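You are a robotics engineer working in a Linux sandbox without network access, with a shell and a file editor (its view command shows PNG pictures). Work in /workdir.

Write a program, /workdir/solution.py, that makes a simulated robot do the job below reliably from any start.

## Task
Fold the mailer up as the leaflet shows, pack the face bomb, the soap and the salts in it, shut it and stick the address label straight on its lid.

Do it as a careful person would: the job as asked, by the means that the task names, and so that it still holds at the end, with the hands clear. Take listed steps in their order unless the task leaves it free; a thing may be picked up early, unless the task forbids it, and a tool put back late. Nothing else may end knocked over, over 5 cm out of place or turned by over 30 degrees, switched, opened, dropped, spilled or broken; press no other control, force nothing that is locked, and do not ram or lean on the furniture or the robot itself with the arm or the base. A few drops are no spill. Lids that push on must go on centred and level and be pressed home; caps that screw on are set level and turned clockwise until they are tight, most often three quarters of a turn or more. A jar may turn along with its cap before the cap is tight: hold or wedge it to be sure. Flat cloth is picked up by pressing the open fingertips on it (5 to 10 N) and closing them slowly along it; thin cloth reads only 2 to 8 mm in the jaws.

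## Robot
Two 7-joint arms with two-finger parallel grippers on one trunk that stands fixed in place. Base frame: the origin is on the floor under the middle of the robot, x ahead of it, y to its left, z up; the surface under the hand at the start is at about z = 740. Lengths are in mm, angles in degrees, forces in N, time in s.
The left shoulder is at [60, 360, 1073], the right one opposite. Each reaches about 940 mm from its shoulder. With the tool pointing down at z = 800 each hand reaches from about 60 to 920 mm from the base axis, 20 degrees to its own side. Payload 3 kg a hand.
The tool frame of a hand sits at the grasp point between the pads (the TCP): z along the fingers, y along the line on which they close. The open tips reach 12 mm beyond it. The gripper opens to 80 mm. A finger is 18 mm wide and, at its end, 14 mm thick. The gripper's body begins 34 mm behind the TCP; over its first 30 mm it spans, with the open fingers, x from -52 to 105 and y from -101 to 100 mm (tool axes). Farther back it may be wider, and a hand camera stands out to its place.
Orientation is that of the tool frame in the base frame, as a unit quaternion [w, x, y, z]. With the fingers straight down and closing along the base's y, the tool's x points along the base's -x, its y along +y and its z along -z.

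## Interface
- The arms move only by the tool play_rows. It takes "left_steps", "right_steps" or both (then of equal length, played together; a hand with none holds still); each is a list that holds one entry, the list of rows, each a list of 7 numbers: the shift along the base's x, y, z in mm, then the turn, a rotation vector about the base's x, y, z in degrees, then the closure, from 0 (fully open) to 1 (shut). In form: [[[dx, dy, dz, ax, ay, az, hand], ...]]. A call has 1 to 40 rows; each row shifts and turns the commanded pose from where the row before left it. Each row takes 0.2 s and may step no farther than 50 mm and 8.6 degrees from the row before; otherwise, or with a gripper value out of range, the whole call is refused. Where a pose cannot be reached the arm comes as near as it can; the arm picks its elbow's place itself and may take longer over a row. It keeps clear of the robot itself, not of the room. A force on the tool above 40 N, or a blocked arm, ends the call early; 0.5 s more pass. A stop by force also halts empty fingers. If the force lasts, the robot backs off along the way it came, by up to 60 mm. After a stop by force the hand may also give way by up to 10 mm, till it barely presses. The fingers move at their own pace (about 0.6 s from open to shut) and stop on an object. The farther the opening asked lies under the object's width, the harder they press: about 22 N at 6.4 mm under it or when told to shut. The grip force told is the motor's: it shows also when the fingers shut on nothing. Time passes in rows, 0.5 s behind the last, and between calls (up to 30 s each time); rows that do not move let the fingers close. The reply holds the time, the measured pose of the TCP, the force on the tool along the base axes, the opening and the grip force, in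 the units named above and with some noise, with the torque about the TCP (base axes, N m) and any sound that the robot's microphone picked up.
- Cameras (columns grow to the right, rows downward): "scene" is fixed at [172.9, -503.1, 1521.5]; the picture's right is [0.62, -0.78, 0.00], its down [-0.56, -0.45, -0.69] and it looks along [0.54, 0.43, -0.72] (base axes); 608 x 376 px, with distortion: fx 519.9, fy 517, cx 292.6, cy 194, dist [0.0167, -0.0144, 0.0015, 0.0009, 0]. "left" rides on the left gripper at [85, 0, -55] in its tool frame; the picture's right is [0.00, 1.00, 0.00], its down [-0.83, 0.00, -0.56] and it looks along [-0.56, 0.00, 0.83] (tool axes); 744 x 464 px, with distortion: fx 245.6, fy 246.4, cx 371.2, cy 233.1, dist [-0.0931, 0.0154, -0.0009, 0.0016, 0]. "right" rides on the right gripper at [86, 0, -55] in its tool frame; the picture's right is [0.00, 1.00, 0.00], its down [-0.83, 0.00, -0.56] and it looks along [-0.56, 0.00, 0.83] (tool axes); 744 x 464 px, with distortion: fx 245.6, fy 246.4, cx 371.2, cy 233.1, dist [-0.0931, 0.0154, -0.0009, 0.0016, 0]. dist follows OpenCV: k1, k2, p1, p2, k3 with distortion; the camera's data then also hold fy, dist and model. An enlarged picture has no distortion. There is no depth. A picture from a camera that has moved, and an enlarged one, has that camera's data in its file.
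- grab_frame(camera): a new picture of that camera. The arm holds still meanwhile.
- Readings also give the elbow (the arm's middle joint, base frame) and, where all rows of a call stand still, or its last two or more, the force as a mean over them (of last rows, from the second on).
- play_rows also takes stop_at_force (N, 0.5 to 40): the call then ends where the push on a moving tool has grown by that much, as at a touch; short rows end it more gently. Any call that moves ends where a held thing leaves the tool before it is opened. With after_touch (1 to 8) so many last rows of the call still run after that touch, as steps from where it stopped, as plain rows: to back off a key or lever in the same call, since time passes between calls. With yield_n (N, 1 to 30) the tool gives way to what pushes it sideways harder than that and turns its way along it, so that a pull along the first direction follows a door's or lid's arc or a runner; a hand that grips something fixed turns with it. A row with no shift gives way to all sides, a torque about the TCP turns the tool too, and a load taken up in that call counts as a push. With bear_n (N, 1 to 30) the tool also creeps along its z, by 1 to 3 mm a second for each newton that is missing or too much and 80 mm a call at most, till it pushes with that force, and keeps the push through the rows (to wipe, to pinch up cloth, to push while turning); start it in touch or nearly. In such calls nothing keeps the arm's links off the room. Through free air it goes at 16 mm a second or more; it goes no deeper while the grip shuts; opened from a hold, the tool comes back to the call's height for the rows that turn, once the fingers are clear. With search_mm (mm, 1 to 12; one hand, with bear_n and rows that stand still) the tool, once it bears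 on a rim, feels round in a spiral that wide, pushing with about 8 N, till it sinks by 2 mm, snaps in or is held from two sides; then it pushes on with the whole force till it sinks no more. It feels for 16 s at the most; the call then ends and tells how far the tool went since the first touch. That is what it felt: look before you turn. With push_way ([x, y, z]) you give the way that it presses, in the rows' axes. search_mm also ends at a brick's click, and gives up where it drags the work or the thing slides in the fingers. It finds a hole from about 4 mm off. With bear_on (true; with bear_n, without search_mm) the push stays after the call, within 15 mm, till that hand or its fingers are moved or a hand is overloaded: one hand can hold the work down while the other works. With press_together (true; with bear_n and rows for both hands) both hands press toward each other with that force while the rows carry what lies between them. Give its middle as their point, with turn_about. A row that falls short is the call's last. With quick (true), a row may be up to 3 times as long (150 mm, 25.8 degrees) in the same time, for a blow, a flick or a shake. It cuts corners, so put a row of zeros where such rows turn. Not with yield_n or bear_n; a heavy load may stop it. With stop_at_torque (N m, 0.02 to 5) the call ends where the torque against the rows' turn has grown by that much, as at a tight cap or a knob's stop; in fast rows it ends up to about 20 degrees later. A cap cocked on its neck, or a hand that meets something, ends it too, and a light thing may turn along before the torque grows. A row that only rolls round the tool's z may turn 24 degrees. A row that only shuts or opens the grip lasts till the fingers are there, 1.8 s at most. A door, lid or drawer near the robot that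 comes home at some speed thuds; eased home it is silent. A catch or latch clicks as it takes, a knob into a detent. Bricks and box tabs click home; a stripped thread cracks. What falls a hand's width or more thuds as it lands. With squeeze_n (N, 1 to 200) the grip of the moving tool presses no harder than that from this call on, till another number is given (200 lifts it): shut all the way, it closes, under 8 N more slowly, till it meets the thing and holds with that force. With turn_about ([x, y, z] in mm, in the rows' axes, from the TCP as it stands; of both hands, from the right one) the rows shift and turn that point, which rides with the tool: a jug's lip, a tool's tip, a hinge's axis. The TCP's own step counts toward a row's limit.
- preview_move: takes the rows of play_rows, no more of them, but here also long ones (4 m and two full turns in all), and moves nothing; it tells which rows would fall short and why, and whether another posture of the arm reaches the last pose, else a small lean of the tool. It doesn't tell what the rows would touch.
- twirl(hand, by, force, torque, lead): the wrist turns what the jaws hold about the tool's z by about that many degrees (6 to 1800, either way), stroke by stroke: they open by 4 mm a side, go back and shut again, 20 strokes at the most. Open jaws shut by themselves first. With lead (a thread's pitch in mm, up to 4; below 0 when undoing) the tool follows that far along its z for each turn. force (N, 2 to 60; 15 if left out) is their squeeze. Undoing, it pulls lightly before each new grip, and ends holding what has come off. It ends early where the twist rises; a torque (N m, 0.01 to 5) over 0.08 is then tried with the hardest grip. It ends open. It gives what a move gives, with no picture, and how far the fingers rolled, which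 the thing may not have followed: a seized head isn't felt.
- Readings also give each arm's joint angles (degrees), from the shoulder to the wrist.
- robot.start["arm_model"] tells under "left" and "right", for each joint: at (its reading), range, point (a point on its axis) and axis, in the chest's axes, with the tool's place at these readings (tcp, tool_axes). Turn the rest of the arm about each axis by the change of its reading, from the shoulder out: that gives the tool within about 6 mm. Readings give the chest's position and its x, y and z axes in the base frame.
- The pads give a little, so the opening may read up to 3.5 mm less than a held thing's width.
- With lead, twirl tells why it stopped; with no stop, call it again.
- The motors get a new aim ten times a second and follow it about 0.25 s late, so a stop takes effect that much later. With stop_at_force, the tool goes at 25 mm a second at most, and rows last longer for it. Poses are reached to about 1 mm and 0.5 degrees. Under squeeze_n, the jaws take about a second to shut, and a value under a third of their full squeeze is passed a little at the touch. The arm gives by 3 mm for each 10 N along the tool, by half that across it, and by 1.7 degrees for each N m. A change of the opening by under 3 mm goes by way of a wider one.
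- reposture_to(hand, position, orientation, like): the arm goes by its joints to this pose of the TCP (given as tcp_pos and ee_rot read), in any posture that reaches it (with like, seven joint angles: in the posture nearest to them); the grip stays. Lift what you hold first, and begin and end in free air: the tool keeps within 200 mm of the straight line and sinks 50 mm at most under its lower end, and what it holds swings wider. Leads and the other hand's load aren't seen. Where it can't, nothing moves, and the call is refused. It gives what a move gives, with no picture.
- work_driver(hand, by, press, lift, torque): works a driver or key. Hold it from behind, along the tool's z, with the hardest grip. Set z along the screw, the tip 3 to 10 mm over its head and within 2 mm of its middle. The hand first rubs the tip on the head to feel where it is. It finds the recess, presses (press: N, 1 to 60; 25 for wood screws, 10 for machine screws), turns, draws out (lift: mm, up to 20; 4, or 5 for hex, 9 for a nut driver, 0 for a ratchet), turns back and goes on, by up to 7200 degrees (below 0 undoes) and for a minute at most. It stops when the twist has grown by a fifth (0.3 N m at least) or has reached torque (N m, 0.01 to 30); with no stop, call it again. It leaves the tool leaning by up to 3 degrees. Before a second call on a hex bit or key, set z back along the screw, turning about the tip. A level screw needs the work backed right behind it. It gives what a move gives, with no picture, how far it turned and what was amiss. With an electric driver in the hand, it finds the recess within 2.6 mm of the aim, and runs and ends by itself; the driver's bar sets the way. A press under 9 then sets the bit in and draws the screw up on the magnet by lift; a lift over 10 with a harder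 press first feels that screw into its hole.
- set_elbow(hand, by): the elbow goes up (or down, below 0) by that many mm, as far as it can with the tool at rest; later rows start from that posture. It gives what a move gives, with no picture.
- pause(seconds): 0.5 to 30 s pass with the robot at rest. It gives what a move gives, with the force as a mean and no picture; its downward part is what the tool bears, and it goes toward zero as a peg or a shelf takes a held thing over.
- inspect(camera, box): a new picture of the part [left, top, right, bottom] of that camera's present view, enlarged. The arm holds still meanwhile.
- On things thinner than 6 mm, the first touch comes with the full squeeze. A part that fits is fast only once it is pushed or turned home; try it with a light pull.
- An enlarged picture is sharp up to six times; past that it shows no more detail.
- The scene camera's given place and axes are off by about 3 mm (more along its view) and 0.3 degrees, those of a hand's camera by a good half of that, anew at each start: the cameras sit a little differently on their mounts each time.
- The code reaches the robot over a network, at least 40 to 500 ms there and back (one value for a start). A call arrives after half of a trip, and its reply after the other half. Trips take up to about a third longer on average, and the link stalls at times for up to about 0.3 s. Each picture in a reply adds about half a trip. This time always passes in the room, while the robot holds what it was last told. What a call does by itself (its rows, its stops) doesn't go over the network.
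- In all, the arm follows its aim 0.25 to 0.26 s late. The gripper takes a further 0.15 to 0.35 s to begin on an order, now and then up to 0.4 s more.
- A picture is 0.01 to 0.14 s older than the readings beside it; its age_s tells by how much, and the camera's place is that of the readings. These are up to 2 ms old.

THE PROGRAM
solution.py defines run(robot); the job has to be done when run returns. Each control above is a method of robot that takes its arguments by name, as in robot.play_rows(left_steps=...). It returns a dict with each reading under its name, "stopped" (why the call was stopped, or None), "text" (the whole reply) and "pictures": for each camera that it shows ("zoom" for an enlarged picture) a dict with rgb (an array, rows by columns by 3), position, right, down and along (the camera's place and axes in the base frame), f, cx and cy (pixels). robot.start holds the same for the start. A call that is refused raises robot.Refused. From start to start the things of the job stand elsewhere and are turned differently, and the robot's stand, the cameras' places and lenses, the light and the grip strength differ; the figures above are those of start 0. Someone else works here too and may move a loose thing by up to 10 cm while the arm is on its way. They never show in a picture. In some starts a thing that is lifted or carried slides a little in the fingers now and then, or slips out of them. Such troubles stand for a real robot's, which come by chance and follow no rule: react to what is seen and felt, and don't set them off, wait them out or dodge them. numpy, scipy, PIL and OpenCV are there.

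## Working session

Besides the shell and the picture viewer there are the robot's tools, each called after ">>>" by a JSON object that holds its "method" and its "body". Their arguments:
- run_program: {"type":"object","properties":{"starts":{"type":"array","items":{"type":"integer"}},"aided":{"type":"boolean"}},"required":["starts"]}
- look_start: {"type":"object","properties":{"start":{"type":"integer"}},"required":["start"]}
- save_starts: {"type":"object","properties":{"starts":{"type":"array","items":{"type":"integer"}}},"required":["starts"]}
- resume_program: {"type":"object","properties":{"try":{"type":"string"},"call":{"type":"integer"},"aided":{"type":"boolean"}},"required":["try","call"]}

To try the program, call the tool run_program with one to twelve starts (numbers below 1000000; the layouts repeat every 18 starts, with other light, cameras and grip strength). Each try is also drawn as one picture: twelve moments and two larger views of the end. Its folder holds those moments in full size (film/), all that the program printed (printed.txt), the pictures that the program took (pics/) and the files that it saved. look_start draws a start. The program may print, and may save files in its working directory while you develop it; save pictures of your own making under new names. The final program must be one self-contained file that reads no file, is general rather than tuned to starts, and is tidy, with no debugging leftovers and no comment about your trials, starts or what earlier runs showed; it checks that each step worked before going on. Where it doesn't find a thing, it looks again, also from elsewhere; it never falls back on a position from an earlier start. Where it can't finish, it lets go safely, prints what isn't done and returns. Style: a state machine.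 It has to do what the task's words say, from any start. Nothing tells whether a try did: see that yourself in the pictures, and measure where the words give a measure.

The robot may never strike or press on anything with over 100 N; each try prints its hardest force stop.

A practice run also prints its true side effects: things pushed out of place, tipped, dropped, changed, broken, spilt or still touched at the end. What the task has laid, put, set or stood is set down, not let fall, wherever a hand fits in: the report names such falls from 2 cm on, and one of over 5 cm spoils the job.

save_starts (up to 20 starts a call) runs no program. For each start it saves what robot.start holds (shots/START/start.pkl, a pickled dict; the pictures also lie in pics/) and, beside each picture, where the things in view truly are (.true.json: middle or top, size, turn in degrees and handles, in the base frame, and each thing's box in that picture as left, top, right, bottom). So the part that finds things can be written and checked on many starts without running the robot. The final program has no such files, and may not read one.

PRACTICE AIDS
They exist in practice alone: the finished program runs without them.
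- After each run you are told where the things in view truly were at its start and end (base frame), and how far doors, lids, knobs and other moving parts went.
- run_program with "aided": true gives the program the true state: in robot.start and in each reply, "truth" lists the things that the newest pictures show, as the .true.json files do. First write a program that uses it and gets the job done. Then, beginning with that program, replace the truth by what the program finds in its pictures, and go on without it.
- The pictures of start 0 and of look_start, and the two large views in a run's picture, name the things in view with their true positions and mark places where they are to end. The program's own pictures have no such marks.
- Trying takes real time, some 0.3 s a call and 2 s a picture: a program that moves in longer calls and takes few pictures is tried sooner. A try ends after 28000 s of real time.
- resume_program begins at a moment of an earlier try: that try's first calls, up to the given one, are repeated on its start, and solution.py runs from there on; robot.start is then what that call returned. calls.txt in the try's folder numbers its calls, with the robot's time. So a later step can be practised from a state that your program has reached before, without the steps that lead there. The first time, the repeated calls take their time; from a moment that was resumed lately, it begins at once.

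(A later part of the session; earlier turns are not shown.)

```bash
cd /workdir && ./inc 088 2>&1 | tail -60
```

```text
088_start212 head 165 seen [ 0. -1.] (0,-2,0) head 165 seen [ 2. -1.] head 120 seen [-0. -1.] slip [3.6 2.4] -0.5 
088_start301 !212 right wall: the mailer has slid in the left hand head -135 seen [1. 2.] head -150 seen [2. 1.] head 74 seen [-0. 1.] slip [1.8 3.6] 0.5 
088_start302 head 165 seen [ 0. -1.] head 165 seen [ 3. -2.] head 119 seen [-1. -2.] slip [-0.6 3.6] 0.5 
088_start303 head 180 seen [ 4. -2.] head 180 seen [ 4. -1.] (2,-1,-0) head 164 seen [0. 1.] (2,-1,-0) slip [-0.6 2.4] 0.0 
088_start304 [30 right : row 13 (row 13: the arm would meet the other arm; short by 4.0 mm and 3] !30 place blank: the right hand cannot reach head 180 seen [ 2. -1.] head 180 seen [3. 0.] head 172 seen [ 1. -1.] slip [0.6 0.6] 0.0 
088_start305 [41 JOLT l r8] head 180 seen [4. 0.] head 180 seen [2. 0.] head -171 seen [-0. 1.] slip [-0.6 2.4] 0.0 
088_start306 [21 JOLT l r4] head 180 seen [ 4. -1.] (1,-2,0) head 180 seen [2. 1.] (1,-2,0) head -176 seen [1. 0.] slip [0. 3.6] -0.5 
088_start307 head 180 seen [ 4. -1.] head 180 seen [4. 0.] head 174 seen [-0. -2.] slip [-0. 3.6] 0.5 
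088_start308 [32 JOLT l r6] head -135 seen [0. 2.] head 135 seen [ 2. -3.] head 89 seen [-1. 1.] slip [-1.8 -2.4] 0.0 
088_start309 head -150 seen [2. 2.] (1,-2,0) head -165 seen [3. 1.] (2,-1,0) head -114 seen [ 4. -30.] !250 salts: the salts has been moved !270 salts: the salts has moved head -114 seen [ 1. -2.] (2,-1,-0) slip [0. 0.] 0.0 
088_start310 head 180 seen [ 5. -1.] head 180 seen [3. 0.] head -178 seen [-0. -1.] slip [-0.6 4.8] -0.5 
088_start311 head 180 seen [0. 1.] head 180 seen [ 3. -1.] head -169 seen [-1. -1.] slip [1.2 2.4] -0.5 
```

```bash
cd /workdir && ./mk final && wc solution.py && grep -c "DEV\|truth\|pickle\|open(" solution.py; awk 'length>120' solution.py | wc -l; python3 -m pyflakes solution.py 2>&1 | head; python3 -c "import ast;ast.parse(open('solution.py').read())"
```

```text
 1633  9316 75004 solution.py
0
0
python3.13: No module named pyflakes
```

```bash
cd /workdir && cp solution.py final_v2.py && sed -n 1,560p solution.py
```

```text
"""Fold a mailer, pack three goods in it, shut it and stick the address label on its lid.

Lengths are in mm, angles in degrees, forces in N. Places on the mailer are given as (u, v, z):
from the middle of its base toward its right wall, toward its lid, and up from the table.
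"""
import re
from collections import Counter, namedtuple
from contextlib import suppress
from copy import copy
from functools import partial
from itertools import product

import cv2
import numpy as np
from scipy.optimize import least_squares
from scipy.spatial.transform import Rotation

L, R = "left", "right"
HANDS = (L, R)
OTHER = {L: R, R: L}
SIDE = {L: -1, R: 1}
TABLE = 740.0
SHOULDER = {L: (60.0, 360.0, 1073.0), R: (60.0, -360.0, 1073.0)}
# The wrist, in tool axes, and how far from the shoulder it gets with ease.
WRIST, REACH = (0, 0, -210), 780

# Points on the end of the fingers, in tool axes. The toe is on the camera's side.
TIP, TOE, HEEL = (0, 0, 12.2), (8.7, 0, 12.2), (-8.7, 0, 12.2)
FINGER = 14.0


class Trouble(Exception):
    """A step did not go as planned. back_to names an earlier step that has to be done again."""

    def __init__(self, message, back_to=None):
        super().__init__(message)
        self.back_to = back_to


# ------------------------------------------------------------------------------ geometry

def vec(*values):
    return np.array(values, float)


def sin(angle):
    return np.sin(np.radians(angle))


def cos(angle):
    return np.cos(np.radians(angle))


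def bearing(x, y):
    return np.degrees(np.arctan2(y, x))


def wrap(angle, period=360):
    return (angle + period / 2) % period - period / 2


def unit(vectors):
    return vectors / (np.linalg.norm(vectors, axis=-1, keepdims=True) + 1e-9)


def dot(a, b):
    return (a * b).sum(-1)


X, Y, Z = np.eye(3)


def rot(axis, angle=1.0):
    return cv2.Rodrigues(np.radians(angle) * np.asarray(axis, float))[0]


def turn_between(a, b):
    """The rotation vector, in degrees, from pose a to pose b."""
    return np.degrees(Rotation.from_matrix(b.axes @ a.axes.T).as_rotvec())


def rectangle(u0, u1, v0, v1):
    return [(u0, v0), (u1, v0), (u1, v1), (u0, v1)]


class Pose(namedtuple("Pose", "place axes width")):
    """Where a hand's TCP is, how the tool is turned and how far the jaws are open."""

    def by(self, shift):
        return self._replace(place=self.place + shift)

    def up(self, height):
        return self.by(height * Z)

    def grip(self, width):
        return self._replace(width=width)

    def turned(self, about, axis, angle):
        turn = rot(axis, angle)
        return Pose(about + turn @ (self.place - about), turn @ self.axes, self.width)

    def point(self, local):
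        return np.asarray(local) @ self.axes.T + self.place


class Frame:
    """Level axes on the table. With side -1, all that is given in them is mirrored in u."""

    def __init__(self, x, y, yaw, side=1):
        self.origin, self.yaw, self.side = vec(x, y, TABLE), yaw, side
        self.axes = rot(Z, yaw)

    def shift(self, u, v, z=0):
        return self.axes @ vec(self.side * u, v, z)

    def point(self, u, v, z=0):
        return self.origin + self.shift(u, v, z)

    def local(self, point):
        return (point - self.origin) @ self.axes

    def near(self, other, distance, angle=180):
        return np.linalg.norm(self.origin - other.origin) <= distance and abs(wrap(self.yaw - other.yaw)) <= angle

    def __call__(self, u, v, z, head=-90, pitch=0, roll=0, width=0, at=TIP):
        """The pose that brings the tool's point `at` to (u, v, z).

        head is the side that the camera is on, counted from +u. pitch leans the wrist toward
        the camera, roll toward the side 90 degrees anticlockwise from it.
        """
        if self.side < 0:
            head, roll, at = 180 - head, -roll, vec(1, -1, 1) * at
        axes = rot(Z, self.yaw + head) @ rot(Y, pitch) @ rot(X, 180 - roll)
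        return Pose(self.point(u, v, z) - axes @ vec(*at), axes, width)


ROOM = Frame(0, 0, 0)


def hand_parts(pose):
    """The convex parts of a hand, each as points all over it."""
    wrist = [(55 * cos(a), 55 * sin(a), z) for a in range(0, 360, 45) for z in (-110, -270)]
    camera = [(x, y, z) for x, z in ((99, -49), (113, -69), (92, -83), (78, -63)) for y in (-13, 13)]
    finger = ((0, 12.2), (FINGER, 12.2), (26, -34), (0, -34))
    parts = [product((-22, 22), (-101, 101), (-34, -100)), product((-52, -30), (-17, 17), (-45, -80)), camera, wrist]
    parts += [[(x, side * (pose.width / 2 + y), z) for x in (-9, 9) for y, z in finger] for side in (-1, 1)]
    corners = [pose.point(vec(*part)) for part in parts]
    return [np.linspace(part, part[:, None], 9).reshape(-1, 3) for part in corners]


# ------------------------------------------------------------------------------ the mailer

# A panel hangs on its parent by a crease that lies `at` along `out` in the flat blank.
Panel = namedtuple("Panel", "parent out at outline")
CARD = 3.0
LID_HINGE, LID_LENGTH, LID_TOP = vec(54, 59.5), 104.5, 60.0


def cut_blank():
    """The mailer's panels, each with its outline in the flat blank, anticlockwise."""
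    def mirrored(outline, su, sv=1):
        return [(su * u, sv * v) for u, v in outline][::su * sv]

    flap = [(82.5, 216.5), (82.5, 248), (77, 262), (62.5, 268)]
    ear = [(95, 57), (141, 57), (145, 61), (144.5, 94), (119, 108), (95, 110)]
    wing = [(87, 115), (95, 116), (103, 119), (111, 125), (120, 134), (129, 147), (136, 159),
            (136, 193), (87, 210)]
    inner = [(163, -51.5), (219, -48.3), (219, 48.3), (163, 51.5)]
    panels = {"base": Panel(None, None, 0, rectangle(-98.2, 98.2, -54, 54)),
              "front wall": Panel("base", -Y, 54, rectangle(-95, 95, -112, -54)),
              "back wall": Panel("base", Y, 54, rectangle(-95, 95, 54, 112)),
              "lid": Panel("back wall", Y, 112, rectangle(-87, 87, 112, 216.5)),
              "flap": Panel("lid", Y, 216.5, flap + mirrored(flap, -1))}
    for name, side in SIDE.items():
        for part, parent, at, outline in (
                ("front ear", "front wall", 95, mirrored(ear, 1, -1)),
                ("back ear", "back wall", 95, ear),
                ("wing", "lid", 87, wing),
                ("outer wall", "base", 98.2, rectangle(98.2, 156.2, -55.5, 55.5)),
                ("wall top", name + " outer wall", 156.2, rectangle(156.2, 163, -51.5, 51.5)),
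                ("inner wall", name + " wall top", 163, inner)):
            panels[f"{name} {part}"] = Panel(parent, side * X, at, mirrored(outline, side))
    return panels


PANELS = cut_blank()
NAMES = list(PANELS)
SPOT = ("x", "y", "yaw")


def borders(outline):
    """The outward normals of a convex outline's sides, and their distances from the origin."""
    corners = vec(*outline)
    normals = unit((np.roll(corners, -1, 0) - corners) @ [[0, -1], [1, 0]])
    return normals, dot(normals, corners)


BORDERS = [borders(panel.outline) for panel in PANELS.values()]


def outside(border, points):
    """How far points lie outside a convex outline; below 0 within it."""
    return (points[..., :2] @ border[0].T - border[1]).max(-1)


def sample_rims(step=4.0):
    """Points along all cut edges and creases: panel, place, outward normal, whether it is cut."""
    rows = []
    for index, panel in enumerate(PANELS.values()):
        corners = vec(*panel.outline)
        for a, b, normal in zip(corners, np.roll(corners, -1, 0), BORDERS[index][0]):
            count = int(np.linalg.norm(b - a) / step)
            for place in (a + (b - a) * (k + 0.5) / count for k in range(count)):
                joins = [i for i, border in enumerate(BORDERS) if outside(border, place + normal / 2) < 0]
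                if not joins or joins[0] < index:
                    rows.append((index, (*place, 0), (*normal, 0), not joins))
    return [np.array(column) for column in zip(*rows)]


RIM_PANEL, RIM_PLACE, RIM_NORMAL, RIM_CUT = sample_rims()


class Mailer(dict):
    """The mailer's place (x, y, yaw) and the angle of each crease, by its panel's name.

    "rock" is how far the base has risen about its back edge, outweighed by a half-raised lid.
    """

    def __missing__(self, name):
        return 0.0

    def changed(self, values):
        return Mailer({**self, **dict(values)})

    def spot(self):
        return vec(*(self[key] for key in SPOT))

    def frame(self, hand=R):
        """Its axes, mirrored for the left hand, so that +u is on that hand's side."""
        return Frame(*self.spot(), SIDE[hand])

    def panels(self):
        """For each panel, the turn and the shift that take it from the flat blank into the room."""
        frame = self.frame()
        rocked = frame.axes @ rot(X, -self["rock"])
        placed = {"base": (rocked, frame.point(0, 54, CARD / 2) - rocked @ Y * 54)}
        for name in NAMES[1:]:
            parent, out, at, _ = PANELS[name]
            turn, shift = placed[parent]
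            folded = turn @ rot((out[1], -out[0], 0), self[name] + (name == "back wall") * self["rock"])
            placed[name] = folded, shift + (turn - folded) @ out * at
        return [np.array(column) for column in zip(*placed.values())]

    def point(self, name, u, v):
        """Where a panel's point (u, v) of the flat blank is now, in the mailer's axes."""
        turn, shift = (column[NAMES.index(name)] for column in self.panels())
        return self.frame().local(turn @ vec(u, v, 0) + shift)


# ------------------------------------------------------------------------------ seeing

def smoothed(picture):
    return cv2.GaussianBlur(np.float32(picture["rgb"]), (0, 0), 0.7)


def colour_cast(picture):
    """The colour that a picture's grey parts have."""
    rgb = smoothed(picture)
    dull = rgb[(rgb.min(2) > 0.75 * rgb.max(2)) & (rgb.min(2) > 50)]
    return np.median(dull / dull.mean(1, keepdims=True), 0) if len(dull) else np.ones(3)


class View:
    """A picture with its camera. mount corrects the camera: a shift and a turn in its own axes."""

    def __init__(self, picture, mount, cast, hands=()):
        self.picture, self.mount = picture, mount
        self.focus = vec(picture["f"], picture.get("fy", picture["f"]))
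        self.middle = vec(picture["cx"], picture["cy"])
        self.lens = vec(*picture.get("dist", np.zeros(5)))
        self.rgb = smoothed(picture) / np.float32(cast)
        red, green, blue = self.rgb.transpose(2, 0, 1)
        self.light = self.rgb.mean(2)
        self.pink = red - green + np.minimum(blue - green, 2 * (red - blue)) / 2
        self.hidden = np.zeros_like(self.light)
        for pose in hands:
            for part in hand_parts(pose):
                self.hide(part)

    def tint(self, hue, saturation):
        """From 0 to 1, how far each pixel has a colour."""
        hsv = cv2.cvtColor(self.rgb, cv2.COLOR_RGB2HSV)
        fits = (np.abs(wrap(hsv[..., 0] - hue)) < 24) & (hsv[..., 2] > 35)
        return np.clip(2.5 * hsv[..., 1] / saturation - 0.75, 0, 1) * fits

    def darker(self, share):
        """From 0 to 1, how far each pixel has less than this share of the table's light."""
        return np.clip(0.5 + 4 * (share - self.light / np.percentile(self.light, 88)), 0, 1)

    def camera(self):
        """The camera's place, and its axes as columns."""
        axes = vec(*(self.picture[key] for key in ("right", "down", "along"))).T
        return self.picture["position"] + axes @ self.mount[:3], axes @ rot(self.mount[3:])

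    def onto(self, origin, axes):
        """The view as it would be if the plane with this origin and these axes were the table."""
        view = copy(self)
        view.picture = {key: self.picture[key] @ axes for key in ("right", "down", "along")}
        view.picture["position"] = (self.picture["position"] - origin) @ axes + TABLE * Z
        return view

    def project(self, points):
        """Pixels of points; far outside the picture for those that are out of sight."""
        eye, axes = self.camera()
        local = (points - eye) @ axes
        x, y = np.moveaxis(local[..., :2] / np.maximum(local[..., 2:], 1), -1, 0)
        k1, k2, p1, p2, k3 = self.lens
        r2 = np.minimum(x * x + y * y, 6)
        radial = 1 + r2 * (k1 + r2 * (k2 + r2 * k3)) + (r2 < 6) * 2 * (p1 * y + p2 * x)
        return np.stack([x * radial + p2 * r2, y * radial + p1 * r2], -1) * self.focus + self.middle

    def hide(self, body):
        """Mark what a convex body covers as not to be trusted."""
        eye, axes = self.camera()
        points = body[unit(body - eye) @ axes[:, 2] > 0.3]
        if len(points) and np.linalg.norm(body.mean(0) - eye) > 40:
            hull = cv2.convexHull(np.int32(self.project(points)))
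            cv2.fillConvexPoly(self.hidden, hull, 1)
            cv2.polylines(self.hidden, [hull], True, 1, 7)

    @staticmethod
    def sample(image, pixels, beyond=0):
        return cv2.remap(image, np.float32(pixels), None, cv2.INTER_LINEAR, borderValue=beyond)


# How a thing looks from above at some height, within a window (half its width and length). Each
# patch is an outline and how much of the colour it has. After `period` it looks the same again.
Looks = namedtuple("Looks", "colour height window period patches")


def disc(radius):
    return [(radius * cos(a), radius * sin(a)) for a in range(0, 360, 10)]


def coloured(hue, saturation):
    return lambda view: view.tint(hue, saturation)


def slate(view):
    return np.maximum(view.tint(216, 0.15) * view.darker(0.65), view.darker(0.3))


LABEL_OUTLINE, FEEDER_OUTLINE = rectangle(-30, 30, -40, 40), rectangle(-60, 60, -17, 101)
BLANK = Looks(coloured(336, 0.23), CARD, (245, 290), 360, [(panel.outline, 1) for panel in PANELS.values()])
FEEDER = Looks(slate, 75, (80, 120), 360, [(FEEDER_OUTLINE, 1), (LABEL_OUTLINE, 0)])
LABEL = Looks(BLANK.colour, LID_TOP, (42, 48), 180, [(rectangle(-50, 50, -50, 50), 1), (LABEL_OUTLINE, 0)])
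GOODS = {"face bomb": Looks(coloured(46, 0.5), 10, (34, 34), 1, [(disc(23), 1)]),
         "soap": Looks(coloured(260, 0.27), 22, (32, 32), 1, [(disc(22), 1), (disc(16), 0.4)]),
         "salts": Looks(coloured(142, 0.25), 25, (30, 40), 180, [(rectangle(-20, 20, -30, 30), 1)])}


def locate(view, looks, near, reach, step, yaws):
    """The best match of a thing within `reach` of a place: its score, 1 at most, and its frame."""
    half = int((reach + np.hypot(*looks.window)) / step)
    ticks = np.arange(-half, half + 1) * step
    points = np.stack(np.meshgrid(ticks + near[0], ticks + near[1], TABLE + looks.height), -1)[:, :, 0]
    plan = view.sample(np.float32(looks.colour(view) * (1 - view.hidden)), view.project(points))

    corner = np.int32(vec(*looks.window) / step)
    model = np.zeros(8 * corner[::-1] + 4, np.float32)
    for outline, value in looks.patches:
        cv2.fillPoly(model, [np.int32((vec(*outline) / step + corner) * 4 + 2)], value)
    model = cv2.resize(model, None, fx=0.25, fy=0.25, interpolation=cv2.INTER_AREA)

    def match(yaw):
        turned = cv2.warpAffine(plan, cv2.getRotationMatrix2D((half, half), float(yaw), 1), plan.shape)
        misfit, _, spot, _ = cv2.minMaxLoc(cv2.matchTemplate(turned, model, cv2.TM_SQDIFF))
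        x, y, _ = Frame(*near[:2], yaw).point(*(spot + corner - half) * step)
        return 1 - misfit / (model ** 2).sum(), Frame(x, y, yaw)

    return max(map(match, yaws), key=lambda found: found[0])


def find(views, looks):
    """Roughly where a thing lies in the robot's reach, or None."""
    step, yaws = max(looks.window) ** 0.5 / 3, np.arange(0, looks.period, 6)
    score, frame = max((locate(view, looks, (620, 0), 600, step, yaws) for view in views),
                       key=lambda found: found[0])
    return frame if score > 0.25 else None


def pinpoint(view, looks, rough, turn=14):
    """Exactly where a thing lies that is seen from straight above, or None."""
    turns = np.linspace(-turn, turn, 4 * turn + 1) if looks.period > 1 else vec(0)
    score, frame = locate(view, looks, rough.origin, 20, 0.6, rough.yaw + turns)
    return frame if score > 0.25 else None


def with_side(view, looks, frame):
    """The looks of a good for a camera close by, which sees its side too."""
    eye, top = frame.local(view.camera()[0]), vec(*looks.patches[0][0])
    foot = top + (eye[:2] - top) * (looks.height - 4) / eye[2]
    return looks._replace(patches=[(foot, 1), *looks.patches])


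def rim_points(mailer):
    """All rim points in the room, with their outward normals and those of their panels."""
    turns, shifts = (column[RIM_PANEL] for column in mailer.panels())
    return dot(turns, RIM_PLACE[:, None]) + shifts, dot(turns, RIM_NORMAL[:, None]), turns[:, :, 2]


def first_hit(mailer, eye, rays, margin):
    """How far each ray from the eye runs before it meets each panel; panels by rays."""
    lengths = []
    for turn, shift, border in zip(*mailer.panels(), BORDERS):
        start, way = (eye - shift) @ turn, rays @ turn
        length = -start[2] / (way[:, 2] + 1e-9)
        meets = (length > 0) & (outside(border, start + way * length[:, None]) < margin)
        lengths.append(np.where(meets, length, np.inf))
    return np.array(lengths)


Edges = namedtuple("Edges", "rim offset pixel across found")


def find_edges(view, mailer, reach):
    """Look for the rims that should show, up to `reach` pixels from where the model has them.

    A rim shows as a step in pinkness where it stands against the room. Against another panel,
    a cut edge shows as a thin line that is not pink.
    """
    eye, _ = view.camera()
    points, outward, face = rim_points(mailer)
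    rays, distance = unit(points - eye), np.linalg.norm(points - eye, axis=1)
    aside = unit(np.cross(np.cross(face, outward), rays))
    clear = [np.isinf(first_hit(mailer, eye, unit(points + way * aside - eye), 1.5).min(0)) for way in (6, -6)]
    aside[clear[1]] *= -1
    hits = first_hit(mailer, eye, rays, 2.0)
    hits[RIM_PANEL, np.arange(len(rays))] = np.inf
    facing = RIM_CUT & (dot(outward, rays) < -0.8 * np.abs(dot(face, rays)))
    step, line = clear[0] != clear[1], ~clear[0] & ~clear[1] & facing & (points[:, 2] > TABLE + 8)
    shows = (hits.min(0) > distance - 3) & (line | step)
    near_face = -np.sign(dot(face, rays))[:, None] * face
    offset = np.where(RIM_CUT[:, None], np.where(facing[:, None], -aside, near_face), aside) * step[:, None] * CARD / 2
    pixel = view.project(points + offset)
    along = unit(view.project(points + offset + np.cross(face, outward)) - pixel)
    across = along @ [[0, -1], [1, 0]]
    across *= np.sign(dot(across, view.project(points + offset + aside) - pixel))[:, None]
    rim = np.flatnonzero(shows & (view.sample(view.hidden, pixel[None], 1)[0] < 0.5))
    offset, pixel, along, across, step = (a[rim] for a in (offset, pixel, along, across, step))
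    if not len(rim):
        return Edges(rim, offset, pixel, across, step)

    wide, rows = 7, np.arange(len(rim))
    shifts = np.arange(-2 * reach - wide, 2 * reach + wide + 1) / 2
    grid = pixel[:, None] + across[:, None] * shifts[:, None]
    pink = np.mean([view.sample(view.pink, grid + k * along[:, None]) for k in (-1.5, 0, 1.5)], 0)

    def beside(k, profile=pink):
        return profile[:, wide + k:len(shifts) - wide + k]

    response = np.where(step[:, None], beside(-3) - beside(3),
                        np.minimum(beside(-wide), beside(wide)) - (beside(-1) + beside(1)) / 2)
    best = response.argmax(1)
    inner = beside(-wide)[rows, best]
    found = ((inner > 0.16 * beside(-wide, view.sample(view.light, grid))[rows, best] + 2)
             & (response[rows, best] > np.where(step, 0.4, 0.3) * inner)
             & (best > 0) & (best < 4 * reach))
    return Edges(rim, offset, pixel + across * shifts[wide + best][:, None], across, found)


def agreement(views, mailer, reach=3):
    """How much of the pictures' edges the model explains, less half of the rim points it misses."""
    edges = [find_edges(view, mailer, reach) for view in views]
    return sum(len(np.unique(e.pixel[e.found] // 3 @ (1, 1000))) - 0.5 * (~e.found).sum() for e in edges)


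def share_found(views, mailer, names=NAMES):
    """The share of these panels' rims that shows where the model has it."""
    edges = [find_edges(view, mailer, 3) for view in views]
    panels = [NAMES.index(name) for name in names]
    found = np.concatenate([e.found[np.isin(RIM_PANEL[e.rim], panels)] for e in edges])
    return found.sum() / (len(found) + 2)


def refine(views, mailer, free, mounts=(), reaches=(10, 5, 3)):
    """Fit the named values of the mailer, and the given camera mounts in place, to the views."""
    mount_spread = np.tile((2, 2, 3, 0.2, 0.2, 0.2), len(mounts))
    first = vec(*(mailer[name] for name in free))

    def misfit(values):
        for mount, new in zip(mounts, values[len(free):].reshape(-1, 6)):
            mount[:] = new
        points = rim_points(mailer.changed(zip(free, values)))[0]
        gaps = [dot(view.project(points[e.rim] + e.offset) - e.pixel, e.across)[e.found]
                for view, e in zip(views, edges)]
        return np.concatenate(gaps + [(values[:len(free)] - first) / 10, values[len(free):] / mount_spread])

    values = np.concatenate([first, *mounts])
    for reach in reaches:
        edges = [find_edges(view, mailer, reach) for view in views]
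        values = least_squares(misfit, values, loss="cauchy", f_scale=reach / 4, max_nfev=12).x
        misfit(values)
        mailer = mailer.changed(zip(free, values))
    return mailer


def shadow(view, mailer):
    """The mailer's looks from one camera: its panels as they cover the table."""
    eye, frame, patches = view.camera()[0], mailer.frame(), []
    for turn, shift, panel in zip(*mailer.panels(), PANELS.values()):
        rays = vec(*panel.outline) @ turn[:, :2].T + shift - eye
        points = eye + rays * (TABLE + 30 - eye[2]) / np.minimum(rays[:, 2:], -20)
        patches.append((frame.local(points)[:, :2], 1))
    return BLANK._replace(height=30, patches=patches)


def recognise(views, guesses, names):
    """The mailer as the views show it, with the named creases looked for at any angle.

    The first of the guesses is the most likely one.
    """
    def merit(mailer, reach=3):
        doubt = sum(min(abs(mailer[name] - guesses[0][name]) / 4, 6) for name in names)
        under_table = max(TABLE - 3 - rim_points(mailer)[0][:, 2].min(), 0)
        return agreement(views, mailer, reach) - doubt - 5 * under_table

    def search(guess):
        guess = refine(views, guess, SPOT)
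        for span in (120, 12):
            for name in names:
                angles = np.clip(guess[name] + np.arange(-span, span + 1, 3), -48, 93 if name == "lid" else 123)
                guess = max((guess.changed({name: angle}) for angle in np.unique(angles)), key=partial(merit, reach=4))
            guess = refine(views, guess, [*SPOT, *names], reaches=(7, 3))
        return guess

    found = [max(map(search, guesses), key=merit)]
    if share_found(views, found[0]) < 0.6:
        for view in views:
            guess = guesses[0]
            _, frame = locate(view, shadow(view, guess), guess.spot(), 130, 4, guess["yaw"] + np.arange(-42, 43, 3))
            found.append(search(guess.changed(zip(SPOT, (*frame.origin[:2], frame.yaw)))))
    return max(found, key=merit)


# ------------------------------------------------------------------------------ moving

STIFFNESS = vec(5.5, 5.5, 2.6)
FULL_SQUEEZE = 200
ELBOW_OUT = [-75, 64, 103, 143, -66, 60, 10]


class Arms:
    """Moves the hands along ways, and keeps their commanded poses and the latest readings.

    A way is a list of poses. A number in it sets the speed, in mm/s, from there on.
    """

    def __init__(self, robot):
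        self.robot, self.reading, self.clicks = robot, robot.start, 0
```

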